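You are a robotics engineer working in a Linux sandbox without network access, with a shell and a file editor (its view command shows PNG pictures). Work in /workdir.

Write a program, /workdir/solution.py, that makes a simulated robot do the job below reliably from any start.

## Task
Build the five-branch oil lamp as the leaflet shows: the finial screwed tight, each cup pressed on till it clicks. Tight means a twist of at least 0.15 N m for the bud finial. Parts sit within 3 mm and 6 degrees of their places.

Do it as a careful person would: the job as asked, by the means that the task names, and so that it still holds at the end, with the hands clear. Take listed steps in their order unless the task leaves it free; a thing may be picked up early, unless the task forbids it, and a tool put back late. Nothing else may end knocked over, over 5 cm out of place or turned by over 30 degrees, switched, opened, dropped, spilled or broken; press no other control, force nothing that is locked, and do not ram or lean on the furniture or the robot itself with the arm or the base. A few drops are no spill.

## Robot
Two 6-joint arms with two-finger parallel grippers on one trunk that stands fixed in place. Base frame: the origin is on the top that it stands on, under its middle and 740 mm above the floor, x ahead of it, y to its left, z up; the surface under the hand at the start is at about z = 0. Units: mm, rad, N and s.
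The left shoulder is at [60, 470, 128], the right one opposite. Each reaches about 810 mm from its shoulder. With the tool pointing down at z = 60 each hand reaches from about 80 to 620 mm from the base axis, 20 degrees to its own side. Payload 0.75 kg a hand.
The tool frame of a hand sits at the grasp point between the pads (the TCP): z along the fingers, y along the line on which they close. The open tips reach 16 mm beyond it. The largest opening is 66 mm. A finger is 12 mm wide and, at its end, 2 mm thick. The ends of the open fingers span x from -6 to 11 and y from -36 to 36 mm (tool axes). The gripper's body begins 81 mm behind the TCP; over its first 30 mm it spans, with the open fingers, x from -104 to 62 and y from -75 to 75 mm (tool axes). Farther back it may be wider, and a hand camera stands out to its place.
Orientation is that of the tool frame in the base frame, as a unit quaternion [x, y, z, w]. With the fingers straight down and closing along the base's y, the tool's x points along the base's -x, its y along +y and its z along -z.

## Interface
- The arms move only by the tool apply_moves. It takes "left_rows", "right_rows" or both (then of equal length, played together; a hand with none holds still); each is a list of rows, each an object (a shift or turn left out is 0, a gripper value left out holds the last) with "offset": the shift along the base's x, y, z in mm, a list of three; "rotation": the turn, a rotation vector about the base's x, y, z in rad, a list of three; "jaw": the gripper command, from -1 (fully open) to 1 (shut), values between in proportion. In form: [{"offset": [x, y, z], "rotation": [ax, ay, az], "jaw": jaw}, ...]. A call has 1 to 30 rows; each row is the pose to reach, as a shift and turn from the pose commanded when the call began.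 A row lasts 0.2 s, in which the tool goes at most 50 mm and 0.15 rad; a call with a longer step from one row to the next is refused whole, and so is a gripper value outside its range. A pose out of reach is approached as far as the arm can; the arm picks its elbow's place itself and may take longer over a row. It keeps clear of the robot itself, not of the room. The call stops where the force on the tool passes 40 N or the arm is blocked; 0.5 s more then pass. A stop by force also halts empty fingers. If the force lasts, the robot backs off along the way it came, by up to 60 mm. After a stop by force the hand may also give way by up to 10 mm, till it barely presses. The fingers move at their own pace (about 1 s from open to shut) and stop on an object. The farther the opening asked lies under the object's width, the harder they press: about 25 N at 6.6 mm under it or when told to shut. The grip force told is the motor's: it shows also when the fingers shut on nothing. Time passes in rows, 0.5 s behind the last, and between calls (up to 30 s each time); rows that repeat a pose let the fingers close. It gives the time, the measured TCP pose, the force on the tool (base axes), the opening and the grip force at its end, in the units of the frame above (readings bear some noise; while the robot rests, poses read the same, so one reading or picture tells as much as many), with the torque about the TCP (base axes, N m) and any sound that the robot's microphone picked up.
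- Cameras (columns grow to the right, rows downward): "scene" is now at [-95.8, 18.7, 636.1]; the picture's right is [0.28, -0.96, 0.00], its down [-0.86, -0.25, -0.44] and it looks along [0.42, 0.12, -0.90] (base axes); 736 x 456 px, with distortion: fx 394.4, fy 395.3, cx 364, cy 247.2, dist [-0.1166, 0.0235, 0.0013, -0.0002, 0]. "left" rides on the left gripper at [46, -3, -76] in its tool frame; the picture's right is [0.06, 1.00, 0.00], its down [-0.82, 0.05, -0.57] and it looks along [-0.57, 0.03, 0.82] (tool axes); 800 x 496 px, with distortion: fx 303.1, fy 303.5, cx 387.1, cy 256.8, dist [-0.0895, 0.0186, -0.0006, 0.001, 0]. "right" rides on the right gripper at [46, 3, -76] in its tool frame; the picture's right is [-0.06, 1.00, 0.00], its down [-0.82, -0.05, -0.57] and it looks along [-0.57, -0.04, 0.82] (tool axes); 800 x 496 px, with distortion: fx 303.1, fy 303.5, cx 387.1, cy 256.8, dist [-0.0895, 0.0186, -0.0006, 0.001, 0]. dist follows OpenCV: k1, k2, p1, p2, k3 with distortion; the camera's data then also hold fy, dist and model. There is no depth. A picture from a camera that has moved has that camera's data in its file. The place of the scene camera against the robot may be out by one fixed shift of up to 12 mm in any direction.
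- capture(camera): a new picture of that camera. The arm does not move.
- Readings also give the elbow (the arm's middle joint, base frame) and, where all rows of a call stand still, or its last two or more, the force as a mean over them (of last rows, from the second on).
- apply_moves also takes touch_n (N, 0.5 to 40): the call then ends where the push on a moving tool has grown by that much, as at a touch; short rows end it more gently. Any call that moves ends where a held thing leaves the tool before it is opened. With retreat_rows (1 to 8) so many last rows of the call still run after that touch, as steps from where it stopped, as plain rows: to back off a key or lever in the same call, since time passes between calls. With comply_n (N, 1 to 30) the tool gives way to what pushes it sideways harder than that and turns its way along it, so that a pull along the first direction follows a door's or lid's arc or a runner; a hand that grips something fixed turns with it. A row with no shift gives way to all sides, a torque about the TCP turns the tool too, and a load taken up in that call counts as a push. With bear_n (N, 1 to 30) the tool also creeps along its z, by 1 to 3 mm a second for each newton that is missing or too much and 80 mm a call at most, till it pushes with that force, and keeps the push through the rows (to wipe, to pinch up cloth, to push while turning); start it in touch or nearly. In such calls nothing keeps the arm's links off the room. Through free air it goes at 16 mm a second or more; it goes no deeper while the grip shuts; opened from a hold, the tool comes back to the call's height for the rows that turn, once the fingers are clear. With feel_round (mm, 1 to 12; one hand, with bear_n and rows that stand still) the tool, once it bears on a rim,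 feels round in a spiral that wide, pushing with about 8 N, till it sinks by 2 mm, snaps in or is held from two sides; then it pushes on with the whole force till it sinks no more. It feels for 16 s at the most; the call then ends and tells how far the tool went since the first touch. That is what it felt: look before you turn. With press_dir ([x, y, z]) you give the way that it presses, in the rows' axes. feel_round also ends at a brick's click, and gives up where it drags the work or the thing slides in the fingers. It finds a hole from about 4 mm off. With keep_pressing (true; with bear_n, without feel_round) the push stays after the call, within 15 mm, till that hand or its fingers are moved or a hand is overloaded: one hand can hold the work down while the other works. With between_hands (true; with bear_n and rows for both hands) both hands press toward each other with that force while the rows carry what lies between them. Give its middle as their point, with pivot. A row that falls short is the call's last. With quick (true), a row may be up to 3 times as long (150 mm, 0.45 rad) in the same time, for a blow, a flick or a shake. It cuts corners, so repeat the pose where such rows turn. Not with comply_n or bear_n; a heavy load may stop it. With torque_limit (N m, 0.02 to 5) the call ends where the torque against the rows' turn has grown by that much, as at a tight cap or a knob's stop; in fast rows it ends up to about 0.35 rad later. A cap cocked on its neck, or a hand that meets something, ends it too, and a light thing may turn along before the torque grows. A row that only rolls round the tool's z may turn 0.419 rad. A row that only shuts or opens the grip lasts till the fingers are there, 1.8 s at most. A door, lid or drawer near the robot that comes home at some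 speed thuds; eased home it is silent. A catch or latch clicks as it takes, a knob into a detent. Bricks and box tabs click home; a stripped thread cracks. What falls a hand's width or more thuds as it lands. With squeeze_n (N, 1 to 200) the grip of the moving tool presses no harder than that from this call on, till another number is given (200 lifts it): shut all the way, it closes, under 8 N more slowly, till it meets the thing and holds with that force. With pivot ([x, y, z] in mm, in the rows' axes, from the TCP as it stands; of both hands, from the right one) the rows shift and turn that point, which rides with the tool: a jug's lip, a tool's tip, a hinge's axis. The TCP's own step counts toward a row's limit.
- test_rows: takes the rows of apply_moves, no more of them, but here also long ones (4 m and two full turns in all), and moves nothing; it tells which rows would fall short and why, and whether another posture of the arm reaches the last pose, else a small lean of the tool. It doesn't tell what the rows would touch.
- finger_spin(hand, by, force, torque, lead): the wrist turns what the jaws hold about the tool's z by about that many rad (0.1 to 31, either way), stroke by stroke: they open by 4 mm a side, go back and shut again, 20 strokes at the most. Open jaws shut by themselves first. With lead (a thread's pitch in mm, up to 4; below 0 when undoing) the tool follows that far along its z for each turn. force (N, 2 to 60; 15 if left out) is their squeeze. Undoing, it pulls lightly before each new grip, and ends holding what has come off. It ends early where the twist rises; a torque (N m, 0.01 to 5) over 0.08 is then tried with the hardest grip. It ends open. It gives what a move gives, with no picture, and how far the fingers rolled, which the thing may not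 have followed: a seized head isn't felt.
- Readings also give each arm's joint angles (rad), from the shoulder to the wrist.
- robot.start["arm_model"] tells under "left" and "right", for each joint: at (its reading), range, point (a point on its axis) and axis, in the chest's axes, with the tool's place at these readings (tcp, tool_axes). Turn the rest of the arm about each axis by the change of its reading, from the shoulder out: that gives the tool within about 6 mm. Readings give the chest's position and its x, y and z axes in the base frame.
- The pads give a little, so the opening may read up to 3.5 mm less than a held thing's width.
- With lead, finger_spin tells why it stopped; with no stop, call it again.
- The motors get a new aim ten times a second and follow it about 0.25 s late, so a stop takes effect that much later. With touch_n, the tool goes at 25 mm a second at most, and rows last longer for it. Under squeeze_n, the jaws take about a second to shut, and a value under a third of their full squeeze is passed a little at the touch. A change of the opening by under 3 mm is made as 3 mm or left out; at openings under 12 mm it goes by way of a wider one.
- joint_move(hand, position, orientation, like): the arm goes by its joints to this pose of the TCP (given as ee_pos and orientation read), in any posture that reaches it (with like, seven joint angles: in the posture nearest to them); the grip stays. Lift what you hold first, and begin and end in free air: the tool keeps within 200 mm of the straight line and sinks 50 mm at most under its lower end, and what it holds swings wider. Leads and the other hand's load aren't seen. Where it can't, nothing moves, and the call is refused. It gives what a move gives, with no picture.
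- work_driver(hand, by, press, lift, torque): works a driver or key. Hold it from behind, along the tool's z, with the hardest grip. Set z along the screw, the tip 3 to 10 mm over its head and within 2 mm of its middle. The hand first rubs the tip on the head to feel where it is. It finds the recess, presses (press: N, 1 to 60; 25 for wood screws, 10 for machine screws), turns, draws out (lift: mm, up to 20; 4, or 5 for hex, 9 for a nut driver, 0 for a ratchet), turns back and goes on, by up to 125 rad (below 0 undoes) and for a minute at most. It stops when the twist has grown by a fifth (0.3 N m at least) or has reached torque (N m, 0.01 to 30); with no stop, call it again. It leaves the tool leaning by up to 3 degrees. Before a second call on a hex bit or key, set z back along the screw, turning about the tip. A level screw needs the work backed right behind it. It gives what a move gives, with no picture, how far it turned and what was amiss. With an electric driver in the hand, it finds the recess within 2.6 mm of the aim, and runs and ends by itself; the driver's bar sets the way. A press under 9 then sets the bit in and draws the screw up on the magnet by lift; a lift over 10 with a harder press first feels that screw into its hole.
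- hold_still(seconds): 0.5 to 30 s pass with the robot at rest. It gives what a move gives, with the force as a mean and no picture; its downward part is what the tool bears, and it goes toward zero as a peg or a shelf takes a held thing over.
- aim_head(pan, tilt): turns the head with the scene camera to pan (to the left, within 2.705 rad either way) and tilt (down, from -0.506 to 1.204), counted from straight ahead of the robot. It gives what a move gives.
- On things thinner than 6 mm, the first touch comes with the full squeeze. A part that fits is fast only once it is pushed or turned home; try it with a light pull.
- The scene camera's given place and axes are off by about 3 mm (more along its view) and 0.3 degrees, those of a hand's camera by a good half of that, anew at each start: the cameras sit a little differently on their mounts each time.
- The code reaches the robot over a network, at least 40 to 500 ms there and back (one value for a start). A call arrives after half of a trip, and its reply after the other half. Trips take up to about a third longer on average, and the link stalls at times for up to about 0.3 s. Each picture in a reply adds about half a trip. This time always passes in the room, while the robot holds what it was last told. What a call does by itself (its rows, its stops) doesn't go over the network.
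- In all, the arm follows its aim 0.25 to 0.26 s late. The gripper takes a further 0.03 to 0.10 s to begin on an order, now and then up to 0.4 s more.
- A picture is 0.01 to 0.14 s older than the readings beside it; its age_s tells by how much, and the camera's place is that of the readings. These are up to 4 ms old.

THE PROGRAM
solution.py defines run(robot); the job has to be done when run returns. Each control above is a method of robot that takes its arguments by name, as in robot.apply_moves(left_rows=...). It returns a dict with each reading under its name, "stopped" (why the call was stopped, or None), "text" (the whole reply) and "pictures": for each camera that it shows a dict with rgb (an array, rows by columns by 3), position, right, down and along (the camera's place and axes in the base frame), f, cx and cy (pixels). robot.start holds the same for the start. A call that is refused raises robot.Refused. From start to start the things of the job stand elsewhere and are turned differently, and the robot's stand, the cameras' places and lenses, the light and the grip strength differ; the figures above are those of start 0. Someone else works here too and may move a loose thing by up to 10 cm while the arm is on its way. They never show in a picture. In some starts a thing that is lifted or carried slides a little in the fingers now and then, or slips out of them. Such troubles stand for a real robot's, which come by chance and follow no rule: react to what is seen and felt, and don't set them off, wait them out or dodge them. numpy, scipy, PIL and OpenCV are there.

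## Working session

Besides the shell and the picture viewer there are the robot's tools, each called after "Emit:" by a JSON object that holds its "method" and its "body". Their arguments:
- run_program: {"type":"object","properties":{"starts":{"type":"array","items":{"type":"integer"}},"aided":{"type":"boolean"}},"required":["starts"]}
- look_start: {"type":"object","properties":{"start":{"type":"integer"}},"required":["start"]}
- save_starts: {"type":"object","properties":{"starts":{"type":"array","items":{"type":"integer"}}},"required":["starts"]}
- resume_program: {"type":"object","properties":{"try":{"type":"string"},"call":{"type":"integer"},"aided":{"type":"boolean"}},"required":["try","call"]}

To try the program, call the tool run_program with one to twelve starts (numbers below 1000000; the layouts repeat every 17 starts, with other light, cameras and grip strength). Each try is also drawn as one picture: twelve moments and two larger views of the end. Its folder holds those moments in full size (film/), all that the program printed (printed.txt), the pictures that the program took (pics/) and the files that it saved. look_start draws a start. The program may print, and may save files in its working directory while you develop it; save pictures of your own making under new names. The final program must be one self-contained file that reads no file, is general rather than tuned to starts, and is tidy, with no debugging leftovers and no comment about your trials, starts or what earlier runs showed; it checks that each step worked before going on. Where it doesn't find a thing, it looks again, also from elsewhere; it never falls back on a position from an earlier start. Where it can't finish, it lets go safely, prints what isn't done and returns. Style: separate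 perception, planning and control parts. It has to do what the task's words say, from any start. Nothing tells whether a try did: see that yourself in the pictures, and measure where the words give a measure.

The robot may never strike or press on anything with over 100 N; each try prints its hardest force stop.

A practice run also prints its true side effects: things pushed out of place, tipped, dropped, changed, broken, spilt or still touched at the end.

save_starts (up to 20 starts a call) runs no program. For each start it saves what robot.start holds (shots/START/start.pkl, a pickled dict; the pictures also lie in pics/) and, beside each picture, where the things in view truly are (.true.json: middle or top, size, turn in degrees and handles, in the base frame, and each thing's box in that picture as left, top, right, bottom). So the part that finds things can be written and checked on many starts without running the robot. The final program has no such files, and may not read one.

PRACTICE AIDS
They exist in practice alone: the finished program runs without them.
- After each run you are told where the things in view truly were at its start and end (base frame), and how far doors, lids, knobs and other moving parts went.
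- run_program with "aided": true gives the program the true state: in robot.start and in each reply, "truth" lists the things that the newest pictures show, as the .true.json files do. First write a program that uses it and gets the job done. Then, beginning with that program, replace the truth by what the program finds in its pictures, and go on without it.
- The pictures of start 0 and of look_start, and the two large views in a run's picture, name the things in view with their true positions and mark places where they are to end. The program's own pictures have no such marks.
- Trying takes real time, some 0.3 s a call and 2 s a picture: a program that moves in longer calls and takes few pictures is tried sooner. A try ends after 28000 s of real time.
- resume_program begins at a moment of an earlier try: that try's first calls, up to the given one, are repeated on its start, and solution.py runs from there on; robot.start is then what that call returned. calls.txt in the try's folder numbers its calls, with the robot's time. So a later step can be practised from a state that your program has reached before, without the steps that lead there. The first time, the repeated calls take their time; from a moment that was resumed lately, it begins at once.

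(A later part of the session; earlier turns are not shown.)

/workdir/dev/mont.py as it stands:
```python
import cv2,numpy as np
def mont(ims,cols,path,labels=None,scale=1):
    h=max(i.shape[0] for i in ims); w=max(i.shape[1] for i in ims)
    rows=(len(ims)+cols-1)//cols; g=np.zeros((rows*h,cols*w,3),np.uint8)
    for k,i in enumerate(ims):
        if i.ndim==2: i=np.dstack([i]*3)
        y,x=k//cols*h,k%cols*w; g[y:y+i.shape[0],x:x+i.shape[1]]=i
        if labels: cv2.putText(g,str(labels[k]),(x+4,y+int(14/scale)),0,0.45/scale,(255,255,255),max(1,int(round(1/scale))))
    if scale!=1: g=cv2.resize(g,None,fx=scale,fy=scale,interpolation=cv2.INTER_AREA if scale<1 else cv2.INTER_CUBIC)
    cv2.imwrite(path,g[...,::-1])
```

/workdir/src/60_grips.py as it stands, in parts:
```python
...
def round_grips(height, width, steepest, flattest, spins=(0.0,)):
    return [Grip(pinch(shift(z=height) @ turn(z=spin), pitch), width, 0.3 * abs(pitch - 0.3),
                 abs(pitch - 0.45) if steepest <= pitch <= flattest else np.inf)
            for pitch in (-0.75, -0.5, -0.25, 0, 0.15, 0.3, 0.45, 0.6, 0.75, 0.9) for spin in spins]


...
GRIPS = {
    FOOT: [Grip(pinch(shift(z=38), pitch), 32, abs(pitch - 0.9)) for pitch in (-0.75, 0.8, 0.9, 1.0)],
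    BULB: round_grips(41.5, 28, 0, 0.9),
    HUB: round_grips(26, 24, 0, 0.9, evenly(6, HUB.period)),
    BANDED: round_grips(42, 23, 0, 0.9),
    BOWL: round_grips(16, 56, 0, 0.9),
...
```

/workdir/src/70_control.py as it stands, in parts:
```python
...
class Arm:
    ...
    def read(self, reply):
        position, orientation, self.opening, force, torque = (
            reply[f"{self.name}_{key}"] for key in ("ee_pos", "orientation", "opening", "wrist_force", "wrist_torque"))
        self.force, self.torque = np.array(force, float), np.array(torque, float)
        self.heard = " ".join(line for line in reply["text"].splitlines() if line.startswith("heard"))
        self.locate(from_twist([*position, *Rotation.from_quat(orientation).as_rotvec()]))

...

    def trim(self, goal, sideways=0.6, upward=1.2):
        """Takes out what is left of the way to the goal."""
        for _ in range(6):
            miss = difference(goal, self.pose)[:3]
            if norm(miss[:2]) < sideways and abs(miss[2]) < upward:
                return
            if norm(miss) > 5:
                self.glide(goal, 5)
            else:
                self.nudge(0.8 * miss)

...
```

```bash
cd /workdir && cat src/65_planning.py
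```

```text
# ======================================================================================
# Planning, part 2: free ways for an arm, and how a part gets to its seat
# ======================================================================================

APPROACH = 70.0  # how far before a part the open hand stops to look at it


def arm_bodies(linkage, joints, opening):
    upper, fore, tool = linkage.frames(joints)
    return [Body(UPPER_ARM, upper), Body(FOREARM, fore), Body(PALM, tool)] + [
        Body(shape, tool @ shift(y=side * opening / 2)) for side, shape in FINGERS.items()]


def strain(linkage, joints):
    """How ill postures suit fine work; endless where the arm can't take them."""
    leeway = linkage.leeway(joints)
    price = (2.5 * ramp(joints[..., 2], 1.25, 0.56) ** 2 + 0.5 * joints[..., 3] ** 2 + ramp(joints[..., 4], 0.7, 0.25)
             + 0.1 * abs(joints[..., 5]) + ramp(leeway, 0.2, 0))
    return np.where(leeway > 0.02, price, np.inf)


class Room:
    """What one arm has to keep clear of."""

    FAR = 30.0
    ARM_SLACK = 5.0  # the arm and the hand's body keep this much farther off than the fingers

    def __init__(self, linkage, bodies, sides):
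        self.linkage, self.sides = linkage, sides
        self.clouds = [body.points for body in bodies]
        self.boxes = np.array([[cloud.min(0), cloud.max(0)] for cloud in self.clouds])
        self.own_base = np.array([body.distance(linkage.shoulder) < 0 for body in bodies])

    def gap(self, body):
        shape, points = body.shape, body.points
        low, high = points.min(0), points.max(0)
        near = ((self.boxes[:, 0] < high + self.FAR) & (self.boxes[:, 1] > low - self.FAR)).all(1)
        gap = min(self.FAR, low[2] + 1.5, low[1] - self.sides[0], self.sides[1] - high[1])
        back = inverse(body.world)
        for k in np.flatnonzero(near & ~(self.own_base & (shape is UPPER_ARM))):
            points = apply(back, self.clouds[k])
            points = points[((points > shape.low - self.FAR) & (points < shape.high + self.FAR)).all(1)]
            gap = shape.distance(points).min(initial=gap)
        return gap

    def clearance(self, joints, opening, held=None):
        """The least gap round the arm and what it holds (a body posed in the tool frame)."""
        bodies = arm_bodies(self.linkage, joints, opening)
        bodies += [Body(held.shape, bodies[2].pose @ held.pose)] if held else []
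        return min(self.gap(body) - self.ARM_SLACK * (k < 3) for k, body in enumerate(bodies))

    def allows(self, tool, opening, held=None, margin=2.5):
        joints = self.linkage.joints(tool)
        return self.linkage.leeway(joints) > 0 and self.clearance(joints, opening, held) > margin

    def free_way(self, tool, direction, most, opening, held=None, margin=2.5):
        """How far, up to the most, the tool can go straight in a direction."""
        ways = np.linspace(0, most, int(np.ceil(most / 10)) + 1)
        for reached, way in zip(ways, ways[1:]):
            if not self.allows(shift(*way * direction) @ tool, opening, held, margin):
                return reached
        return most

    def tightness(self, shape, grip, station):
        """The price of the lack of room for the hand to come and go at a station, open and with the part."""
        tool, held = station.pose @ grip.pose, shape and Body(shape, inverse(grip.pose))
        back = APPROACH if station.seat is None else norm(station.lead)
        least = np.inf
        for share in np.linspace(0, 1, 4):
            for pose, opening, load in ((tool @ shift(z=-share * back), grip.opening, None),
                                        (shift(*share * station.lead) @ tool, grip.width, share == 1 and held)):
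                joints = self.linkage.joints(pose)
                least = min(least, self.clearance(joints, opening, load) if self.linkage.leeway(joints) > 0 else 0)
                if least < 2.5:
                    return np.inf
        return 1.5 * ramp(least, 9, 2.5)

    def swing_is_free(self, start, goal, opening, held, margin):
        """The margin is asked for in mid-swing; near an end that has less it tapers off."""
        probes = np.array([apply(self.linkage.pose(joints), PALM.points[::40]) for joints in (start, goal)])
        length = 1.2 * norm(probes[1] - probes[0], axis=1).max() + 120 * abs(goal - start)[3:].sum() + 1
        ends = 0.75 * np.array([self.clearance(joints, opening, held) for joints in (start, goal)]) - 1.5
        way = 5.0
        while way < length:
            joints = start + (goal - start) * way / length
            needed = min(margin, ends[0] + 0.12 * way, ends[1] + 0.12 * (length - way))
            gap = self.clearance(joints, opening, held)
            if gap < needed or self.linkage.leeway(joints) < -0.15:
                return False
            way += gap - needed + 8
        return True

    def waypoints(self, joints, scattered):
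        """Postures by way of which the arm might get away from this one."""
        tool = self.linkage.pose(joints)
        inward = unit((self.linkage.shoulder - tool[:3, 3]) * [1, 1, 0])
        steps = [50 * UP, 110 * UP, 180 * UP, 80 * inward + 15 * UP, 160 * inward + 30 * UP,
                 -60 * tool[:3, 2], 70 * tool[:3, 0], -70 * tool[:3, 0]]
        points = [self.linkage.joints(shift(*step) @ tool) for step in steps]
        points += [self.linkage.posture(joints[0], distance, 310, roll=joints[5]) for distance in (230, 350)]
        spread = np.outer(np.linspace(0.3, 1.5, scattered), [0.2, 0.15, 0.2, 0.3, 0.3, 0.3])
        return points + list(joints + spread * np.random.default_rng(0).normal(size=spread.shape))

    def route(self, start, goal, opening, held):
        """Joint angles to swing through, one after the other, to get to the goal; None if there is no way."""
        for margin, scattered in ((18, 0), (18, 60), (10, 120)):
            points = [joints for end in (start, goal) for joints in self.waypoints(end, scattered)
                      if self.linkage.leeway(joints) > 0 and self.clearance(joints, opening, held) > margin]
            points = np.array([start, goal] + points)
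            lengths, free = norm((points[:, None] - points) * [2, 2, 2, 1, 1, 1], axis=2) + 0.5, set()
            for _ in range(400):
                totals, onward = dijkstra(lengths, indices=1, return_predecessors=True)
                if np.isinf(totals[0]):
                    break
                path = [0]
                while path[-1] != 1:
                    path.append(onward[path[-1]])
                for leg in zip(path, path[1:]):
                    if leg not in free and not self.swing_is_free(*points[list(leg)], opening, held, margin):
                        lengths[leg] = lengths[leg[::-1]] = np.inf
                        break
                    free.add(leg)
                else:
                    return points[path[1:]]
        return None


# A pose for a part, the shift from there into free air, a price, and the lamp's seat if it is one.
Station = namedtuple("Station", "pose lead price seat", defaults=(50 * UP, 0.0, None))
# An arm takes a part, regarded as turned by the spin, with a grip and brings it to a station.
Move = namedtuple("Move", "arm part spin grip station")


class Planner:
    HUB_TURNS = np.array([turn(z=yaw) for yaw in evenly(12, HUB.period)])
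    BRANCH_LEAD = (24, 0, 38)

    def __init__(self, bench, arms):
        self.bench, self.arms = bench, arms

    def room(self, arm, without=(), extra=()):
        bodies = [body for body in self.bench.bodies() if body not in without] + list(extra)
        for other in self.arms:
            bodies += arm_bodies(other.linkage, other.joints, other.opening) if other is not arm else []
        return Room(arm.linkage, bodies, self.bench.sides)

    def finished_lamp(self):
        """Bodies for the branches and cups that are yet to come; without a hub, for every way it may be turned."""
        hubs = [hub.world for hub in self.bench.mounted(HUB)] or [
            self.bench.foot.world @ SEATS[HUB][1][0] @ turn(z=yaw) for yaw in evenly(3, HUB.period)]
        return [Body(shape, hub @ socket @ pose) for hub in hubs for socket in SOCKETS
                for shape, pose in ((BRANCH, np.eye(4)), (CUP, SEATS[CUP][1][0]))]

    def rests(self, part, keep_clear=()):
        """Stations on the table with room all round: in the part's usual rest, and lying as it does now."""
        shape = part.shape
        others = [body for body in self.bench.bodies() + self.finished_lamp() + list(keep_clear) if body is not part]
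        cloud = np.concatenate([body.points[::3, :2] for body in others])
        places = np.mgrid[100:501:50, -400:401:50].reshape(2, -1).T
        gaps = [norm(cloud - place, axis=1).min() - shape.radius for place in places]
        present = min(shape.rests, key=lambda rest: norm(rest[2, :3] - part.world[2, :3]) if shape is BRANCH
                      else abs(lean(rest) - lean(part.world)))
        poses = [resting(shape, turn(z=yaw) @ rest, np.zeros(2)).pose
                 for rest in shape.rests if rest is present or rest is shape.rests[0]
                 for yaw in (evenly(12) if lean(rest) > 0.1 else evenly(3, shape.period) if shape.period else [0])]
        return [Station(shift(*place) @ pose, price=0.6 * ramp(gap, 60, 15))
                for place, gap in zip(places, gaps) if gap > 15 for pose in poses]

    def ease(self, shape, poses):
        """For each arm and each of the poses, the least strain of holding the shape there to mount it."""
        grips = np.concatenate([spins(shape) @ grip.pose for grip in GRIPS[shape] if np.isfinite(grip.mounting)])
        tools = np.array(poses)[..., None, :, :] @ grips
        palms = tools[..., :3, 3] - 110 * tools[..., :3, 2]
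        cramped = sum(4 * ramp(body.distance(palms), 130, 70) for body in (self.bench.leaflet, self.bench.mast) if body)
        return np.array([(strain(arm.linkage, arm.linkage.joints(tools)) + cramped).min(-1) for arm in self.arms])

    def hub_prices(self, stand):
        """For each way to turn the hub, how hard its sockets are to reach, above all from the branches' side."""
        places = np.array([body.middle for body in self.bench.loose if body.shape is BRANCH] or [stand[:3, 3]])
        far = [1.5 * np.mean(norm(places - arm.linkage.shoulder, axis=1) > 560) for arm in self.arms]
        poses = (stand @ SEATS[HUB][1][0] @ self.HUB_TURNS)[:, None] @ SOCKETS @ shift(*self.BRANCH_LEAD)
        return np.minimum((self.ease(BRANCH, poses).T + far).min(-1), 20).sum(0)

    def goals(self, shape):
        """The stations at which a part can be mounted."""
        seats = self.bench.free_seats(shape)
        if shape is BRANCH:
            return [Station(seat.world, seat.world[:3, :3] @ self.BRANCH_LEAD, seat=seat) for seat in seats]
        if shape in (FINIAL, CUP):
            return [Station(seat.world, (23 if shape is FINIAL else 30) * UP, seat=seat) for seat in seats]
        stand = self.bench.foot.world
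        turns = zip(self.HUB_TURNS, self.hub_prices(stand)) if shape is HUB else [(np.eye(4), 0)]
        return [Station(stand @ shift(z=ROD_TOP - 8) @ yaw, 30 * UP, price, seats[0]) for yaw, price in turns]

    def next_move(self, part):
        """The first move of the easiest way to mount the part, or None."""
        goals = self.goals(part.shape)
        price, move = Chain(self, part, goals).easiest()
        if price > min(goal.price for goal in goals) + Chain.REGRIP + 1:
            price, move = Chain(self, part, goals, self.rests(part)).easiest()
        return move

    def move_aside(self, part, keep_clear=(), obstacles=()):
        return Chain(self, part, self.rests(part, keep_clear), obstacles=obstacles).easiest()[1]

    def place_for_load(self, arm):
        """A station on the table for what the arm holds, just as it holds it."""
        shape, room, grip = arm.held.shape, self.room(arm), Grip(inverse(arm.held.pose), arm.opening)
        stations = [rest._replace(pose=rest.pose @ spin) for rest in self.rests(arm.held) for spin in spins(shape)]
        prices = strain(arm.linkage, arm.linkage.joints(np.array([station.pose for station in stations]) @ grip.pose))
        prices += [station.price + norm(station.pose[:3, 3] - arm.pose[:3, 3]) / 400 for station in stations]
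        return next((stations[k] for k in np.argsort(prices)[:400]
                     if np.isfinite(room.tightness(shape, grip, stations[k]))), None)

    def best_stand(self):
        """The shift of the foot, maybe none, that best brings the whole lamp within reach, and what is in its way."""
        foot, options = self.bench.foot, []
        clouds = {body: body.points[::3, :2] - foot.world[:2, 3] for body in self.bench.bodies() if body is not foot}
        for step in np.mgrid[-160:161:20, -160:161:20].reshape(2, -1).T:
            stand, track = shift(*step) @ foot.world, np.linspace(0.25 * step, step, 4)[:, None]
            price = self.ease(FINIAL, stand @ shift(z=ROD_TOP + 16)).min() + 3 * step.any() + 0.02 * norm(step)
            blocking = [body for body, cloud in clouds.items()
                        if step.any() and norm(cloud - track, axis=2).min() < FOOT.high[0] + 10]
            if np.isfinite(price) and all(body in self.bench.loose for body in blocking):
                options.append((price + self.hub_prices(stand).min() + 1.5 * len(blocking), step, blocking))
        return min(options, key=lambda option: option[0], default=(0, np.zeros(2), []))[1:]

    def slide(self, step):
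        """A move that shifts the foot over the table without turning it, or None."""
        foot, options = self.bench.foot, []
        for arm in self.arms:
            room = self.room(arm, [foot])
            for grip in GRIPS[FOOT]:
                for spin in spins(FOOT):
                    track = [Station(shift(*share * step) @ foot.world @ spin, 0 * UP) for share in (0, 0.5, 1)]
                    price = grip.price + sum(strain(arm.linkage, arm.linkage.joints(station.pose @ grip.pose))
                                             for station in track)
                    options.append((price, room, track, Move(arm, foot, spin, grip, track[-1])))
        return next((move for price, room, track, move in sorted(options, key=lambda option: option[0])
                     if all(np.isfinite(room.tightness(None, move.grip, station)) for station in track)), None)


class Chain:
    """Searches for moves that bring a part from where it lies, by way of rests if need be, to a goal.

    Holds are first rated by the arm's posture alone; the room round one is checked once it is needed.
    """

    REGRIP = 3.0  # the price of setting a part down and taking it anew
    UNCHECKED = 0.5
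    MOST_MOVES, MOST_CHECKS = 4, 1500

    def __init__(self, planner, part, goals, rests=(), obstacles=()):
        self.part, self.spins = part, spins(part.shape)
        self.rooms = {arm: planner.room(arm, [part], obstacles) for arm in planner.arms}
        self.holds = [(arm, grip) for arm in planner.arms for grip in GRIPS[part.shape]]
        self.stations = [Station(part.world), *goals, *rests]
        self.endings = np.float32([np.inf] + [goal.price for goal in goals] + [np.inf] * len(rests))
        self.stays = np.float32([np.inf] * (1 + len(goals)) + [rest.price + self.REGRIP for rest in rests])
        poses = np.array([station.pose for station in self.stations])[:, None] @ self.spins
        mounts = np.array([[station.seat is not None] for station in self.stations])
        self.prices = np.stack([np.float32(self.first_prices(arm, grip, poses) + np.where(mounts, grip.mounting, 0))
                                for arm, grip in self.holds], 1)
        self.least, self.checked = self.prices.min(2), set()

    def first_prices(self, arm, grip, poses):
        tools = poses @ grip.pose
        lowest = (tools[..., 2, :3] @ PALM_CORNERS.T).min(-1) + tools[..., 2, 3]
        prices = strain(arm.linkage, arm.linkage.joints(tools)) + grip.price / 2 + self.UNCHECKED
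        return np.where(lowest > Room.ARM_SLACK + 1.5, prices, np.inf)

    def cheapest(self):
        """The price of the chain that seems cheapest, and its gripping and releasing: (station, hold, spin)."""
        onward = self.endings
        for _ in range(self.MOST_MOVES - 1):
            holding = (self.least + onward[:, None]).min(0)
            onward = np.minimum(onward, (self.least + holding).min(1) + self.stays)
        holding, station, events = (self.least + onward[:, None]).min(0), 0, []
        price = (self.least[0] + holding).min()
        while np.isfinite(price) and np.isinf(self.endings[station]):
            hold = (self.least[station] + holding).argmin()
            for station in (station, (self.least[:, hold] + onward).argmin()):
                events.append((station, hold, self.prices[station, hold].argmin()))
        return price, events

    def turned(self, station, spin):
        return self.stations[station]._replace(pose=self.stations[station].pose @ self.spins[spin])

    def easiest(self):
        """The price of the easiest chain, and its first move."""
        while len(self.checked) < self.MOST_CHECKS:
            price, events = self.cheapest()
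            if not events:
                break
            if self.checked.issuperset(events):
                (_, hold, first_spin), (station, _, spin) = events[:2]
                arm, grip = self.holds[hold]
                return price, Move(arm, self.part, self.spins[first_spin], grip, self.turned(station, spin))
            for station, hold, spin in set(events) - self.checked:
                arm, grip = self.holds[hold]
                tightness = self.rooms[arm].tightness(self.part.shape, grip, self.turned(station, spin))
                self.prices[station, hold, spin] += tightness - self.UNCHECKED
                self.least[station, hold] = self.prices[station, hold].min()
            self.checked.update(events)
        return np.inf, None
```

```bash
cd /workdir && cat src/80_skills.py src/90_job.py; cat dev/hooks.py dev/case.py build.py
```

```text
# ======================================================================================
# Control, part 2: looking round, carrying parts and mounting them
# ======================================================================================


class Worker:
    """Both arms, one at work while the other is parked, and the head."""

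    # Bearing toward the other arm, distance, height, pitch, sway and roll of a hand that looks over the table.
    LOOKOUTS = ((0.95, 250, 290, -0.2, 0, 0), (0.6, 400, 260, 0, 0, -1.3), (0.15, 380, 130, 0.1, 0, -1.4),
                (0.7, 240, 140, 0.2, 0.45, 0), (0.7, 240, 140, 0.2, -0.45, 0), (0.95, 400, 260, 0, 0, 1.5),
                (1.25, 400, 250, -0.1, 0, 0.3))
    HEAD = (0.0, 1.0)

    def __init__(self, robot):
        self.robot = robot
        self.arms = [Arm(robot, name) for name in SHOULDERS]
        self.bench = Bench()
        self.planner = Planner(self.bench, self.arms)
        self.head_error = np.eye(4)

    # Getting about

    def unfold(self):
        for arm in self.arms:
            arm.swing(arm.joints - [0, 0.13, 0, 0, 0, 0])
            arm.swing(arm.parking)
        self.robot.aim_head(pan=self.HEAD[0], tilt=self.HEAD[1])

    def travel(self, arm, goal, opening=None):
        route = self.planner.room(arm).route(arm.joints, goal, max(arm.opening, opening or 0), arm.held)
        if route is None:
            raise Setback("there is no free way for the arm")
        for joints in route:
            arm.swing(joints, opening)

    def park(self, arm):
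        if abs(arm.joints - arm.parking).max() > 0.1:
            self.travel(arm, arm.parking)

    def withdraw(self, arm, part):
        """Draws the open hand back from a part."""
        way = self.planner.room(arm, [part]).free_way(arm.pose, -arm.pose[:3, 2], APPROACH, arm.opening, margin=-2)
        arm.glide(arm.pose @ shift(z=-way), 12)

    # Looking round

    def overview(self):
        picture = self.robot.capture(camera="scene")["pictures"]["scene"]
        return View(picture, self.head_error @ camera_pose(picture))

    def lookouts(self, arm):
        """Pictures of the hand's camera from all over its side of the table."""
        inward = -np.sign(arm.linkage.shoulder[1])
        for lookout in self.LOOKOUTS:
            joints = arm.linkage.posture(*np.multiply(lookout, [inward, 1, 1, 1, inward, inward]))
            if self.planner.room(arm).clearance(joints, OPEN) > 20:
                self.travel(arm, joints, OPEN)
                yield arm.look()

    def survey(self):
        view = self.overview()
        given = view.pose
        self.bench.review_furniture(view)
        self.bench.review(view)
        survey = Survey(self.bench, view)
        for arm in self.arms:
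            for shot in self.lookouts(arm):
                survey.add(arm, shot)
            self.park(arm)
        survey.finish()
        self.head_error = view.pose @ inverse(given) @ self.head_error

    def take_stock(self):
        """Checks where everything lies; what the scene camera doesn't show is looked for with the hands."""
        for arm in self.arms:
            self.park(arm)
        views = [self.overview()]
        self.bench.review_furniture(views[0])
        self.bench.review(views[0])
        for arm in self.arms:
            for view in self.lookouts(arm) if self.bench.missing() else ():
                self.bench.find_missing(view, views)
                if not self.bench.missing():
                    break
            self.park(arm)

    # Carrying

    def grasp(self, move):
        """Closes in on a part, looking at it on the way, and shuts the fingers on it."""
        arm, part, grip = move.arm, move.part, move.grip
        part.pose = part.pose @ move.spin
        self.travel(arm, arm.linkage.joints(part.world @ grip.pose @ shift(z=-APPROACH)), grip.opening)
        views = []
        for way in (20, 0):
            views.append(arm.look())
            if not self.bench.locate(part, views):
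                raise Setback(f"the {part.shape.name} is not where it was")
            arm.glide(shift(z=1) @ part.world @ grip.pose @ shift(z=-way), 4 + way / 2)
        arm.trim(part.world @ grip.pose)
        arm.grip(0)
        if abs(arm.opening - grip.width + 1) > 3.5:
            arm.grip(grip.opening)
            raise Setback(f"the fingers did not get hold of the {part.shape.name}")
        pads = shift(*PAD)
        slip = to_twist(inverse(arm.pose @ pads) @ part.world @ grip.pose @ pads) * [1, 0, 1, 0, 1, 0]
        return arm.pose @ pads @ from_twist(slip) @ inverse(grip.pose @ pads)

    def pick(self, move):
        arm, part = move.arm, move.part
        part.attach(arm.hand, self.grasp(move))
        self.bench.loose.remove(part)
        arm.held = part
        arm.glide(shift(z=50) @ arm.pose, 10)
        self.check_hold(arm, arm.look())

    def check_hold(self, arm, view):
        if not self.bench.locate_held(arm.held, view):
            raise Setback(f"the {arm.held.shape.name} does not show in the hand as it should")

    def carry(self, arm, station):
        """Brings what the arm holds into the free air at a station."""
        self.travel(arm, arm.linkage.joints(shift(*station.lead) @ station.pose @ inverse(arm.held.pose)))

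    def release(self, arm, opening):
        part, arm.held = arm.held, None
        part.attach(None)
        arm.grip(opening)
        return part

    def set_down(self, arm, station, opening):
        part = arm.held
        self.carry(arm, station)
        self.check_hold(arm, arm.look())
        arm.glide(shift(z=4) @ station.pose @ inverse(part.pose), 8)
        self.sink(arm, part.shape.middle, apply(station.pose, part.shape.middle), 0.3, sideways=4)
        self.release(arm, opening).pose = shift(*(part.middle - apply(station.pose, part.shape.middle))[:2]) @ station.pose
        self.bench.loose.append(part)
        self.withdraw(arm, part)
        self.bench.locate(part, [arm.look()])

    def slide_foot(self, move):
        arm, foot = move.arm, move.part
        self.grasp(move)
        step = move.station.pose[:3, 3] - foot.world[:3, 3]
        goal, begin = shift(*step[:2]) @ arm.pose, arm.pose
        count = int(norm(step) / 4) + 1
        for _ in range(2 * count):
            left = difference(goal, arm.pose)[:2]
            if left @ unit(step[:2]) < 2:
                break
            arm.push([*(unit(left) * min(norm(left), 8)), 0])
        arm.glide(arm.pose)
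        foot.pose = shift(*difference(arm.pose, begin)[:2]) @ foot.pose
        arm.grip(move.grip.opening)
        self.withdraw(arm, foot)
        if not self.bench.locate(foot, [arm.look()]):
            raise Setback("the foot did not come along")

    # Mounting

    def sink(self, arm, tip, mouth, depth, sideways=0.5):
        """Lowers the tip of what is held in small steps to so far under the mouth; False if it meets something."""
        free = []
        for _ in range(30):
            point = apply(arm.held.world, tip)
            miss, height = (mouth - point)[:2], (point - mouth)[2]
            if height < -depth:
                return True
            if len(free) > 1 and arm.force[2] > np.median(free) + 4:
                return False
            if height > 0.5 or len(free) < 2:
                free.append(arm.force[2])
            steering = height > -0.7
            down = np.clip(height / 2 + 0.5, 1, 3) * (not steering or norm(miss) < sideways + 0.3 * max(height, 0))
            arm.nudge([*(0.7 * miss * steering), -down], point)
        return False

    def gauge(self, arm, station):
        """Measures the seat from three places side by side, and then what is held."""
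        room, middle, views = self.planner.room(arm), shift(*station.lead) @ station.pose @ inverse(arm.held.pose), []
        for side in (1, -1):
            across = side * middle[:3, 1]
            arm.glide(shift(*across * room.free_way(middle, across, 40, arm.opening, arm.held, margin=8)) @ middle)
            views.append(arm.look())
            views[-1].screens.append(Body(arm.held.shape, arm.held.world))
        arm.glide(middle)
        views.append(arm.look())
        self.check_hold(arm, views[-1])
        views[-1].screens.append(Body(arm.held.shape, arm.held.world))
        if not self.bench.locate_lamp(views, station.seat.parent):
            raise Setback("the lamp is not where it was")

    def poise(self, arm, pose):
        """Holds the part in a pose; one that is round keeps its turn about its axis."""
        if arm.held.shape is not BRANCH:
            pose = pose @ turn(z=heading((inverse(pose) @ arm.held.world)[:3, 0]))
        arm.glide(pose @ inverse(arm.held.pose), 6)

    def enter(self, arm, mouth, depth):
        """Sets the hole in the held part's underside over a peg whose top is at the mouth (a pose)."""
        ahead = unit(arm.pose[:3, 0] * [1, 1, 0])
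        for along, across in ((0, 0), (1.3, 0), (-1.3, 0), (0, 1.3), (0, -1.3), (2.6, 0), (-2.6, 0)):
            self.poise(arm, mouth @ shift(z=6))
            self.check_hold(arm, arm.look())
            if self.sink(arm, np.zeros(3), mouth[:3, 3] + along * ahead + across * np.cross(UP, ahead), depth):
                return
        raise Setback(f"the {arm.held.shape.name} does not go on")

    def leave_on(self, arm, seat, opening):
        part = self.release(arm, opening)
        part.attach(seat, seat.world @ turn(z=heading((inverse(seat.world) @ part.world)[:3, 0])))
        self.bench.lamp.append(part)
        return part

    def inspect(self, arm, part):
        self.withdraw(arm, part)
        self.bench.locate_lamp([arm.look()], part)

    def stack(self, move):
        arm, part, seat = move.arm, move.part, move.station.seat
        self.enter(arm, self.bench.foot.world @ shift(z=ROD_TOP), 4)
        height = (part.world - seat.world)[2, 3]
        left = height - self.planner.room(arm).free_way(arm.pose, -UP, height, move.grip.opening, margin=2)
        for stride in (8, 14, 22, 32, 42, 50):
            height = max(height - stride, left, 3)
            self.poise(arm, seat.world @ shift(z=height))
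            if height <= max(left, 3):
                break
        self.inspect(arm, self.leave_on(arm, seat, move.grip.opening))

    def screw(self, move):
        arm, part, seat = move.arm, move.part, move.station.seat
        arm.roll(-2.36 - arm.joints[5])
        self.enter(arm, self.bench.foot.world @ shift(z=ROD_TOP), 3)
        self.sink(arm, np.zeros(3), apply(self.bench.foot.world, ROD_TOP * UP), 8)
        for stroke in range(16):
            if self.tighten(arm):
                break
            arm.grip(38)
            arm.roll(-np.pi / 4 * round((arm.joints[5] + 2.36) / (np.pi / 4)))
            height = max(ROD_TOP - 5 - 0.7 * stroke - seat.pose[2, 3], 0) + move.grip.pose[2, 3]
            arm.trim(displaced(arm.pose, [*(apply(seat.world, height * UP) - arm.pose[:3, 3]), 0, 0, 0]), 0.7, 2)
            arm.grip(0)
        self.inspect(arm, self.leave_on(arm, seat, OPEN))

    def tighten(self, arm):
        """One stroke of the wrist; tells whether the finial came tight in it."""
        while arm.joints[5] < 2.3:
            twist = abs(arm.torque[2])
            arm.roll(min(0.4 if twist < 0.1 else 0.12, 2.4 - arm.joints[5]))
            if abs(arm.torque[2]) > 0.3:
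                return True
        return False

    def plug(self, move):
        arm, part, seat = move.arm, move.part, move.station.seat
        tip = -TENON_LENGTH * UP
        self.poise(arm, seat.world @ shift(z=TENON_LENGTH + 6))
        self.check_hold(arm, arm.look())
        if not self.sink(arm, tip, seat.world[:3, 3], TENON_LENGTH):
            raise Setback("the tenon does not go in")
        self.inspect(arm, self.leave_on(arm, seat, move.grip.opening))

    def press(self, move):
        arm, seat = move.arm, move.station.seat
        self.enter(arm, seat.world @ shift(z=PIN_TOP - PIN_SEAT), 2)
        light = arm.force[2]
        while "snap" not in arm.heard and arm.force[2] < light + 28:
            arm.push(-2.5 * UP)
        self.poise(arm, seat.world)
        self.inspect(arm, self.leave_on(arm, seat, move.grip.opening))

    def perform(self, move):
        self.pick(move)
        if move.station.seat is None:
            self.set_down(move.arm, move.station, move.grip.opening)
        else:
            self.carry(move.arm, move.station)
            self.gauge(move.arm, move.station)
            {FINIAL: self.screw, BRANCH: self.plug, CUP: self.press}.get(move.part.shape, self.stack)(move)
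# ======================================================================================
# The job
# ======================================================================================


class Job:
    def __init__(self, robot):
        self.worker = Worker(robot)
        self.bench, self.planner = self.worker.bench, self.worker.planner

    def begin(self):
        self.worker.unfold()
        self.worker.survey()

    def step(self):
        bench, planner = self.bench, self.planner
        self.worker.take_stock()
        if len(bench.lamp) == 1:
            step, blocking = planner.best_stand()
            moved = Body(FOOT, shift(*step) @ bench.foot.world)
            if blocking:
                return self.worker.perform(planner.move_aside(blocking[0], [moved]))
            if step.any():
                return self.worker.slide_foot(planner.slide(step))
        shape = KIT[len(bench.lamp)]
        parts = sorted((body for body in bench.loose if body.shape is shape), key=lambda body: norm(body.middle - bench.foot.middle))
        move = next(filter(None, map(planner.next_move, parts)), None)
        if not move:
            raise Setback(f"no way to mount a {shape.name}")
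        self.worker.perform(move)


def run(robot):
    job = Job(robot)
    job.begin()
    while len(job.bench.lamp) < len(KIT):
        job.step()

# ---- development hooks (not part of the final program) ----
import pickle,sys,time,os,traceback,glob
sys.path.insert(0,'/workdir/dev')
cv2.setNumThreads(1); np.set_printoptions(precision=2,suppress=True,linewidth=200)
_G=globals(); _K=np.array([1,1,1,57.3,57.3,57.3])
class _D: calls=0; depth=0; f=None; robot=None; pics=0; shots=[]; sinking=None
def log(*a): print(' '*_D.depth+' '.join(('%.2f'%x if isinstance(x,(float,np.floating)) else str(x)) for x in a),file=_D.f,flush=True)
class _Robot:
    def __init__(s,r): s.r=r; s.start=r.start; s.Refused=r.Refused
    def __getattr__(s,n):
        def f(**k):
            _D.calls+=1; x=getattr(s.r,n)(**k)
            if x.get('stopped'): log('!! STOP',x['stopped'])
            for l in x['text'].split('\n'):
                if l.startswith('heard'): log('!!',l,'#%d'%_D.calls)
            return x
        return f
_names={id(v):k for k,v in _G.items() if isinstance(v,(Shape,type)) and not k.startswith('_')}
class _P(pickle.Pickler):
    def persistent_id(s,x): return 'robot' if isinstance(x,_Robot) else _names.get(id(x))
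class _U(pickle.Unpickler):
    def persistent_load(s,k): return _D.robot if k=='robot' else _G[k]
def _dump(o,p):
    with open(p,'wb') as f: _P(f).dump(o)
def _load(p): return _U(open(p,'rb')).load()
def _desc(a):
    if isinstance(a,Move):
        g=a.grip.pose; return '%s %s at %s grip %s lean %.2f%s -> %s %s q %s'%(a.arm.name,a.part.shape.name,a.part.middle.round(),apply(g,PAD).round(),np.pi-lean(g),'io'[int(g[0,0]>0)],'seat' if a.station.seat else 'table',a.station.pose[:3,3].round(),a.arm.linkage.joints(a.station.pose@g))
    return a.name if isinstance(a,Arm) else a.shape.name if isinstance(a,Body) else ''
def _trace(cls,name,save=False,args=False):
    f=getattr(cls,name,None)
    if f is None: return
    def g(self,*a,**k):
        log(name,'#%d'%_D.calls,'t%.0f'%(time.time()-_D.t0),*([_desc(x) for x in a] if args else []))
        if save: _dump((_D.job,self,name,a),'state_%d_%s.pkl'%(_D.calls,name))
        _D.depth+=1
        try:
            r=f(self,*a,**k)
            if isinstance(r,(bool,np.bool_)): log('->',r)
            return r
        except Setback as e:
            if not hasattr(e,'seen'): e.seen=1; log('!! SETBACK',e,'#%d'%_D.calls); print('setback #%d'%_D.calls,e)
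            raise
        finally: _D.depth-=1
    setattr(cls,name,g)
_vi=View.__init__
def _v(s,p,*a):
    _vi(s,p,*a); s.n=_D.calls; s.meta={k:v for k,v in p.items() if k!='rgb'}
    if _D.f: cv2.imwrite('v%d.png'%s.n,s.rgb[...,::-1])
View.__init__=_v
def _shot(tag,views,bodies):
    for v in views: _D.shots.append((tag,v.n,v.meta,v.world,[(b.shape,b.world) for b in v.screens],[(b.shape,b.world) for b in bodies]))
    f=Fit(views,bodies,[]); f.draw()
    for o in f.outlines: o.match(1.0)
    return f
def _wrapfit(name,get):
    f=getattr(Bench,name)
    def g(self,*a):
        views,bodies,watch=get(self,*a); before=[b.world for b in watch]; r=f(self,*a); fit=_shot(name,views,bodies)
        ch=[to_twist(inverse(watch[0].parent.world@shift(*PAD))@watch[0].world@inverse(before[0])@watch[0].parent.world@shift(*PAD))*_K] if name=='locate_held' else [difference(b.world,w)*_K for b,w in zip(watch,before)]
        log(name,'v%d'%views[-1].n,r,np.array([fit.support(view=v) for v in views]),fit.support(watch[-1]),*ch); return r
    setattr(Bench,name,g)
_wrapfit('locate',lambda s,p,v:(v,[p],[p])); _wrapfit('locate_held',lambda s,p,v:([v],[p],[p])); _wrapfit('locate_lamp',lambda s,v,b:(v,s.lamp,list(dict.fromkeys([s.foot,b]))))
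def _wraparm(name):
    f=getattr(Arm,name)
    def g(s,*a,**k):
        f(s,*a,**k); ex=difference(s.linkage.pose(s.joints+s.excess()),s.pose)[:3]
        x=['miss',difference(a[0],s.pose)*_K] if name in('glide','trim') else ['miss',difference(s.linkage.pose(a[0]),s.pose)[:3]] if name=='swing' else [np.array(a[0]),'Tz',s.torque[2],'q5',s.joints[5],s.pose[:3,3]] if name=='roll' else [s.opening] if name=='grip' else [np.array(a[0]),'at',apply(s.held.world,_D.sinking[0])-_D.sinking[1] if _D.sinking and s.held else s.pose[:3,3]]
        log('.'+name,'#%d'%_D.calls,*x,'F',s.force,'ex',ex.round(1))
    setattr(Arm,name,g)
exec(open('/workdir/dev/case.py').read())
for _n in 'glide trim swing roll grip nudge push'.split(): _wraparm(_n)
for _c in [c for c in list(_G.values()) if isinstance(c,type) and c.__name__ in('Worker','Fitter','Job','Porter','Scout')]:
    if 'sink' in _c.__dict__:
        def _sk(s,arm,tip,mouth,*a,_f=_c.sink,**k): _D.sinking=(tip,mouth); return _f(s,arm,tip,mouth,*a,**k)
        _c.sink=_sk
    for _n in 'survey take_stock grasp carry set_down gauge enter sink inspect tighten recover rub'.split():
        if _n in _c.__dict__: _trace(_c,_n)
    for _n in 'step stack screw plug press'.split():
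        if _n in _c.__dict__: _trace(_c,_n,True)
    for _n in 'perform slide_foot'.split():
        if _n in _c.__dict__: _trace(_c,_n,False,True)
_run=run; _ji=Job.__init__
def _j(s,r): _D.job=s; _ji(s,r)
Job.__init__=_j
def run(robot):
    _D.f=open('trace.txt','w'); _D.robot=_Robot(robot); _D.t0=time.time()
    try:
        if RESUME:
            _D.job,obj,name,a=_load('/workdir/runs/%s/state_%d_%s.pkl'%RESUME); _D.calls=RESUME[1]; resumed(_D.job,obj,name,a)
        else: _run(_D.robot)
    except Exception: log(traceback.format_exc()); print(traceback.format_exc()[-600:])
    finally:
        _dump(_D.shots,'shots.pkl'); print('calls',_D.calls,'real %.0f cpu %.0f'%(time.time()-_D.t0,time.process_time()),'lamp',len(_D.job.bench.lamp))
RESUME=None
import glob,sys
s='\n\n'.join(open(f).read() for f in sorted(glob.glob('/workdir/src/*.py')))
if 'final' not in sys.argv:
    s='import os\nos.environ["OMP_NUM_THREADS"]=os.environ["OPENBLAS_NUM_THREADS"]="1"\n'+s+open('/workdir/dev/hooks.py').read().replace("exec(open('/workdir/dev/case.py').read())",open('/workdir/dev/case.py').read())
open('/workdir/solution.py','w').write(s); exec(compile(s,'solution.py','exec'),{}); print(s.count('\n'),'lines')
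```

```bash
cd /workdir && cat runs/027_start6/trace.txt; for s in 9 10 15; do tail -14 runs/027_start$s/trace.txt; done; ls runs/027_start6
```

```text
.swing #1 miss [ 0.92 -0.45  5.43] F [ 4.4 -4.3 -1.3] ex [0. 0. 0.]
.swing #2 miss [-1.6  0.4 -3.3] F [ 8.3 -0.1  4.6] ex [0. 0. 0.]
.swing #3 miss [-0.54  0.05  1.07] F [6.8 1.7 0.9] ex [0. 0. 0.]
.swing #4 miss [-1.  -0.   0.2] F [5.8 0.3 3.1] ex [0. 0. 0.]
survey #5 t8
 .swing #7 miss [ 0.92 -2.05  0.8 ] F [-3.6  7.  -7. ] ex [0. 0. 0.]
 .swing #9 miss [1.85 3.14 1.89] F [-9.4  6.7 -5.6] ex [0. 0. 0.]
 .swing #11 miss [-3.28 -0.42  2.13] F [10.5 -2.6  1.1] ex [0. 0. 0.]
 .swing #13 miss [-3.86 -2.11  0.73] F [ 9.2 -2.5 -0.1] ex [0. 0. 0.]
 .swing #15 miss [ 2.82 -0.05 -0.39] F [-5.9  9.1 -7.4] ex [0. 0. 0.]
 .swing #17 miss [ 1.54  1.16 -0.86] F [-2.4  7.6 -4.1] ex [0. 0. 0.]
 .swing #19 miss [ 1.41  0.48 -3.03] F [ 7.6 -0.5  4.7] ex [0. 0. 0.]
 .swing #20 miss [ 1.12  0.55 -1.3 ] F [-3.2 -5.5 -6.2] ex [0. 0. 0.]
 .swing #22 miss [ 1.1  -0.17 -0.81] F [-9.  -5.3 -4.5] ex [0. 0. 0.]
 .swing #24 miss [-3.34 -2.99  0.33] F [10.5  2.   0.3] ex [0. 0. 0.]
 .swing #26 miss [ 0.33  2.36 -0.75] F [7.9 2.1 0.6] ex [0. 0. 0.]
 .swing #28 miss [ 1.26 -0.46  1.47] F [-5.4 -8.8 -6.2] ex [0. 0. 0.]
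 .swing #30 miss [-0.61 -0.24 -2.17] F [ -2.9 -11.2  -7.9] ex [0. 0. 0.]
 .swing #32 miss [ 0.76 -1.88 -2.59] F [8.3 0.8 5.5] ex [0. 0. 0.]
step #32 t104
 take_stock #32 t104
 perform #33 t110 left bulb stem at [502. 252.  22.] grip [ 0.  0. 42.] lean 0.45i -> seat [199. -15. 192.] q [-1.31  0.2   1.32  0.08  1.18  0.07]
  grasp #33 t110
   .swing #34 miss [ 0.7  -1.09  3.26] F [0.1 0.4 3.8] ex [0. 0. 0.]
   locate v35 True [0.89] 0.89 [ 0.52 -0.15  0.22 -0.08  0.01 -0.  ]
   .glide #36 miss [ 0.51  0.41  2.69 -0.07 -0.28  0.17] F [-9.1  4.3  1.4] ex [ 0.1 -0.   0. ]
   locate v37 True [0.88 0.92] 0.90 [-0.32  0.39  0.04 -0.03 -0.06  0.  ]
   .glide #38 miss [ 0.08 -0.11  3.42 -0.11 -0.43 -0.11] F [-9.8  4.2  1.3] ex [ 0.2 -0.1  0.1]
   .nudge #39 [ 0.07 -0.09  1.93] at [502.28 252.25  50.88] F [-10.2   2.9   0.8] ex [-1.7  1.1 -0.7]
   .nudge #40 [-0.85  1.45  0.78] at [500.79 253.7   51.48] F [-9.3  2.9 -1.5] ex [-0.   0.7 -0.1]
   .trim #40 miss [ 0.42  0.36  0.37 -0.07 -1.11  0.64] F [-9.3  2.9 -1.5] ex [-0.   0.7 -0.1]
   .grip #41 31.40 F [-5.6  1.7  0.7] ex [-0.6  0.3 -0.2]
   .grip #42 50.40 F [-5.4  2.6  0.4] ex [-0.5  0.3 -0.2]
   !! SETBACK the fingers did not get hold of the bulb stem #42
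Traceback (most recent call last):
  File "solution.py", line 2140, in run
    else: _run(_D.robot)
          ~~~~^^^^^^^^^^
  File "solution.py", line 2047, in run
    job.step()
    ~~~~~~~~^^
  File "solution.py", line 2086, in g
    r=f(self,*a,**k)
  File "solution.py", line 2040, in step
    self.worker.perform(move)
    ~~~~~~~~~~~~~~~~~~~^^^^^^
  File "solution.py", line 2086, in g
    r=f(self,*a,**k)
  File "solution.py", line 2002, in perform
    self.pick(move)
    ~~~~~~~~~^^^^^^
  File "solution.py", line 1838, in pick
    part.attach(arm.hand, self.grasp(move))
                          ~~~~~~~~~~^^^^^^
  File "solution.py", line 2086, in g
    r=f(self,*a,**k)
  File "solution.py", line 1831, in grasp
    raise Setback(f"the fingers did not get hold of the {part.shape.name}")
<run_path>.Setback: the fingers did not get hold of the bulb stem

  File "solution.py", line 2086, in g
    r=f(self,*a,**k)
  File "solution.py", line 2002, in perform
    self.pick(move)
    ~~~~~~~~~^^^^^^
  File "solution.py", line 1838, in pick
    part.attach(arm.hand, self.grasp(move))
                          ~~~~~~~~~~^^^^^^
  File "solution.py", line 2086, in g
    r=f(self,*a,**k)
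  File "solution.py", line 1831, in grasp
    raise Setback(f"the fingers did not get hold of the {part.shape.name}")
<run_path>.Setback: the fingers did not get hold of the bulb stem

  File "solution.py", line 2086, in g
    r=f(self,*a,**k)
  File "solution.py", line 2002, in perform
    self.pick(move)
    ~~~~~~~~~^^^^^^
  File "solution.py", line 1838, in pick
    part.attach(arm.hand, self.grasp(move))
                          ~~~~~~~~~~^^^^^^
  File "solution.py", line 2086, in g
    r=f(self,*a,**k)
  File "solution.py", line 1831, in grasp
    raise Setback(f"the fingers did not get hold of the {part.shape.name}")
<run_path>.Setback: the fingers did not get hold of the bulb stem

  File "solution.py", line 2034, in step
    return self.worker.slide_foot(planner.slide(step))
           ~~~~~~~~~~~~~~~~~~~~~~^^^^^^^^^^^^^^^^^^^^^
  File "solution.py", line 2086, in g
    r=f(self,*a,**k)
  File "solution.py", line 1871, in slide_foot
    self.grasp(move)
    ~~~~~~~~~~^^^^^^
  File "solution.py", line 2086, in g
    r=f(self,*a,**k)
  File "solution.py", line 1831, in grasp
    raise Setback(f"the fingers did not get hold of the {part.shape.name}")
<run_path>.Setback: the fingers did not get hold of the lamp foot

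calls.txt
film
film.png
pics
printed.txt
shots.pkl
solution.py
state_32_step.pkl
trace.txt
v10.png
v12.png
v14.png
v16.png
v18.png
v21.png
v23.png
v25.png
v27.png
v29.png
v31.png
v33.png
v35.png
v37.png
v6.png
v8.png
```

```bash
cd /workdir && for s in 9 10 15; do grep -A14 -E "perform|slide_foot #" runs/027_start$s/trace.txt | head -16; done; cat runs/027_start6/calls.txt | tail -5; ls runs/027_start6/pics | tail; cat dev/core.py | head -60
```

```text
 perform #35 t117 right bulb stem at [412.  71.  22.] grip [ 0.  0. 42.] lean 0.60i -> seat [ 193. -145.  192.] q [ 1.13 -0.4   2.04  0.11  0.92 -0.17]
  grasp #35 t117
   .swing #36 miss [0.48 3.42 1.71] F [-4.3 -7.6  1.2] ex [0. 0. 0.]
   locate v37 True [0.91] 0.91 [ 0.41  0.16  0.39  0.09 -0.11 -0.  ]
   .glide #38 miss [ 0.86  0.47  2.53  0.33 -0.32  0.05] F [ -7.  -12.9   0.8] ex [1.  0.6 1.8]
   locate v39 True [0.9  0.93] 0.92 [-0.19  0.02  0.28  0.06 -0.05  0.  ]
   .glide #40 miss [ 0.05 -1.72  1.15  0.   -0.17  0.09] F [ -8.9 -13.7  -0.5] ex [0.4 0.5 0.3]
   .nudge #41 [ 0.04 -1.38  0.12] at [410.24  69.86  51.67] F [-1.6 -2.3  2.2] ex [ 0.1 -1.3 -0.7]
   .nudge #42 [ 0.04 -1.54  0.12] at [408.51  68.39  50.07] F [ -7.3 -10.   -1. ] ex [ 1.2 -2.3 -0.9]
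   .nudge #43 [ 1.42 -0.36  1.4 ] at [409.1   68.49  51.37] F [ -9.8 -12.7  -1. ] ex [ 2.4 -2.2 -0.4]
   .nudge #44 [ 0.95 -0.44  0.36] at [409.51  68.39  51.68] F [ -8.9 -13.4  -0.5] ex [ 2.9 -2.7 -0.5]
   .nudge #45 [ 0.63 -0.36  0.12] at [411.    67.49  52.07] F [-5.5 -7.1  0. ] ex [ 2.1 -2.  -0.4]
   .nudge #46 [-0.57  0.36 -0.2 ] at [411.2   67.59  52.07] F [-4.8 -7.4  0.7] ex [ 1.7 -1.2 -0.1]
   .trim #46 miss [-0.91  0.35 -0.25  0.71 -0.73  0.05] F [-4.8 -7.4  0.7] ex [ 1.7 -1.2 -0.1]
   .grip #47 31.90 F [ -7.2 -10.8   0.2] ex [ 1.3 -0.8 -0. ]
--
 perform #35 t107 left bulb stem at [134. 238.  22.] grip [ 0.  0. 42.] lean 0.45i -> seat [328. 124. 192.] q [-0.93 -0.04  1.63  0.04  1.12 -0.18]
  grasp #35 t107
   .swing #36 miss [ 0.44 -1.41 -1.09] F [ 1.3 -2.   3.3] ex [0. 0. 0.]
   locate v37 True [0.89] 0.89 [-0.02  0.65  0.31 -0.02 -0.07 -0.  ]
   .glide #38 miss [-0.61 -0.42  0.3  -0.34  0.09  0.04] F [-0.1 -2.1  4.1] ex [-0.3 -0.3 -0.4]
   locate v39 True [0.89 0.93] 0.91 [-0.29 -0.18  0.22  0.04 -0.    0.  ]
   .glide #40 miss [-1.27  0.2   0.88 -0.35 -0.04  0.28] F [-0.7 -2.6  4.5] ex [-0.6  0.8 -0.5]
   .nudge #41 [-1.02  0.16 -0.09] at [134.05 237.28  51.12] F [ 1.3 -2.2  4.2] ex [-1.9  0.4 -0.3]
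   .nudge #42 [-1.26 -0.17  0.8 ] at [132.3  236.71  51.25] F [ 0.3 -1.4  2.2] ex [-1.5  1.   0.4]
   .trim #42 miss [ 0.18  0.36  0.88 -0.36  0.16  0.49] F [ 0.3 -1.4  2.2] ex [-1.5  1.   0.4]
   .grip #43 32.00 F [0.7 0.1 2.9] ex [-1.6  1.1  0.4]
   .grip #44 50.00 F [-0.1 -0.3  2.6] ex [-1.6  1.2  0.5]
   !! SETBACK the fingers did not get hold of the bulb stem #44
Traceback (most recent call last):
  File "solution.py", line 2140, in run
--
 slide_foot #35 t118 left lamp foot at [286.  -7. 100.] grip [ 0.  0. 38.] lean 0.80i -> table [246. -27.   0.] q [-0.98  0.77  1.2  -0.68  1.35  1.91]
  grasp #35 t118
   .swing #36 miss [-0.98 -2.54  1.61] F [-10.4  12.3  -0.3] ex [0. 0. 0.]
   locate v37 True [0.9] 0.90 [ 2.63  0.58 -0.6  -0.33 -0.05  0.  ]
   .glide #38 miss [-0.08  0.78 -1.46  0.19  0.1   0.28] F [ 1.5 -1.   4. ] ex [-0.6  0.6 -2.2]
   locate v39 True [0.87 0.88] 0.88 [ 0.22 -0.42  0.11  0.21  0.    0.  ]
   .glide #40 miss [-0.7   0.44 -1.18  0.2   0.03 -0.  ] F [ 1.6 -0.9  4.4] ex [-0.8  0.2 -1. ]
   .nudge #41 [-0.56  0.35 -1.74] at [293.73  -3.78  46.32] F [ 1.5 -0.9  3.8] ex [-0.7  0.3 -0.7]
   .trim #41 miss [-0.06  0.18 -0.05  0.19  0.03 -0.05] F [ 1.5 -0.9  3.8] ex [-0.7  0.3 -0.7]
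   .grip #42 36.70 F [-2.7  5.6  5.3] ex [-0.4  0.3 -0.6]
   .grip #43 53.80 F [-5.2  6.5  1.3] ex [-0.2  0.4 -0.9]
   !! SETBACK the fingers did not get hold of the lamp foot #43
Traceback (most recent call last):
  File "solution.py", line 2140, in run
    else: _run(_D.robot)
38 97.8 s apply_moves
39 99.1 s apply_moves
40 100.3 s apply_moves
41 101.8 s apply_moves
42 103.0 s apply_moves
038_right.json
038_right.png
041_right.json
041_right.png
044_scene.json
044_scene.png
046_left.json
046_left.png
049_left.json
049_left.png
import glob,os,pickle,sys,time,json
sys.path.insert(0,'/workdir/dev')
for f in sorted(glob.glob('/workdir/src/*.py')): exec(compile(open(f).read(),f,'exec'))
from mont import mont
np.set_printoptions(precision=2,suppress=True,linewidth=170)
def overlay(view,outlines,k=2,box=None,flip=True):
    im=cv2.resize(view.rgb,None,fx=k,fy=k,interpolation=cv2.INTER_CUBIC)
    for o in outlines:
        if o.view is not view: continue
        ok=(abs(o.misses())<1)&(o.trust>0.08) if o.targets is not None else np.ones(len(o.points),bool)
        for u,g,kind in zip(o.pixels(),ok,o.kinds):
            cv2.circle(im,tuple(np.int32(((u+.5)*k-.5)*16)),18,[(0,255,255),(0,0,255),(0,255,0)][kind] if g else (255,0,0),-1,cv2.LINE_AA,4)
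    if box is not None:
        x0,y0,x1,y1=np.int32(np.maximum(box,0)*k); im=im[y0:y1,x0:x1]
    return im[::-1,::-1] if flip else im
def zoom(view,outlines,pts,size=400,pad=12,flip=True):
    u=view.project(pts); u=np.clip(u,0,view.size); c=(u.min(0)+u.max(0))/2; r=(u.max(0)-u.min(0)).max()/2+pad
    k=size/(2*r); im=cv2.warpAffine(view.rgb,np.array([[k,0,size/2-k*c[0]],[0,k,size/2-k*c[1]]]),(size,size),flags=cv2.INTER_CUBIC)
    for o in outlines:
        if o.view is not view: continue
        ok=(abs(o.misses())<1)&(o.trust>0.08) if o.targets is not None else np.ones(len(o.points),bool)
        for p,g,kind in zip(o.pixels(),ok,o.kinds):
            cv2.circle(im,tuple(np.int32(((p-c)*k+size/2)*16)),16,[(0,255,255),(0,0,255),(0,255,0)][kind] if g else (255,0,0),-1,cv2.LINE_AA,4)
    return np.ascontiguousarray(im[::-1,::-1]) if flip else im
```

```bash
cd /workdir && python - <<'E'
import re
p='src/60_grips.py'; s=open(p).read()
s=s.replace("pitch), 32, abs(pitch - 0.9))","pitch), 36, abs(pitch - 0.9))").replace("round_grips(41.5, 28, 0, 0.9)","round_grips(22, 36, 0, 0.9)").replace("round_grips(42, 23, 0, 0.9)","round_grips(36, 23, 0, 0.9)")
open(p,'w').write(s)
p='src/70_control.py'; s=open(p).read()
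s=s.replace("sideways=0.6, upward=1.2","sideways=1.2, upward=1.5")
open(p,'w').write(s)
E
python build.py
```

```text
2143 lines
```

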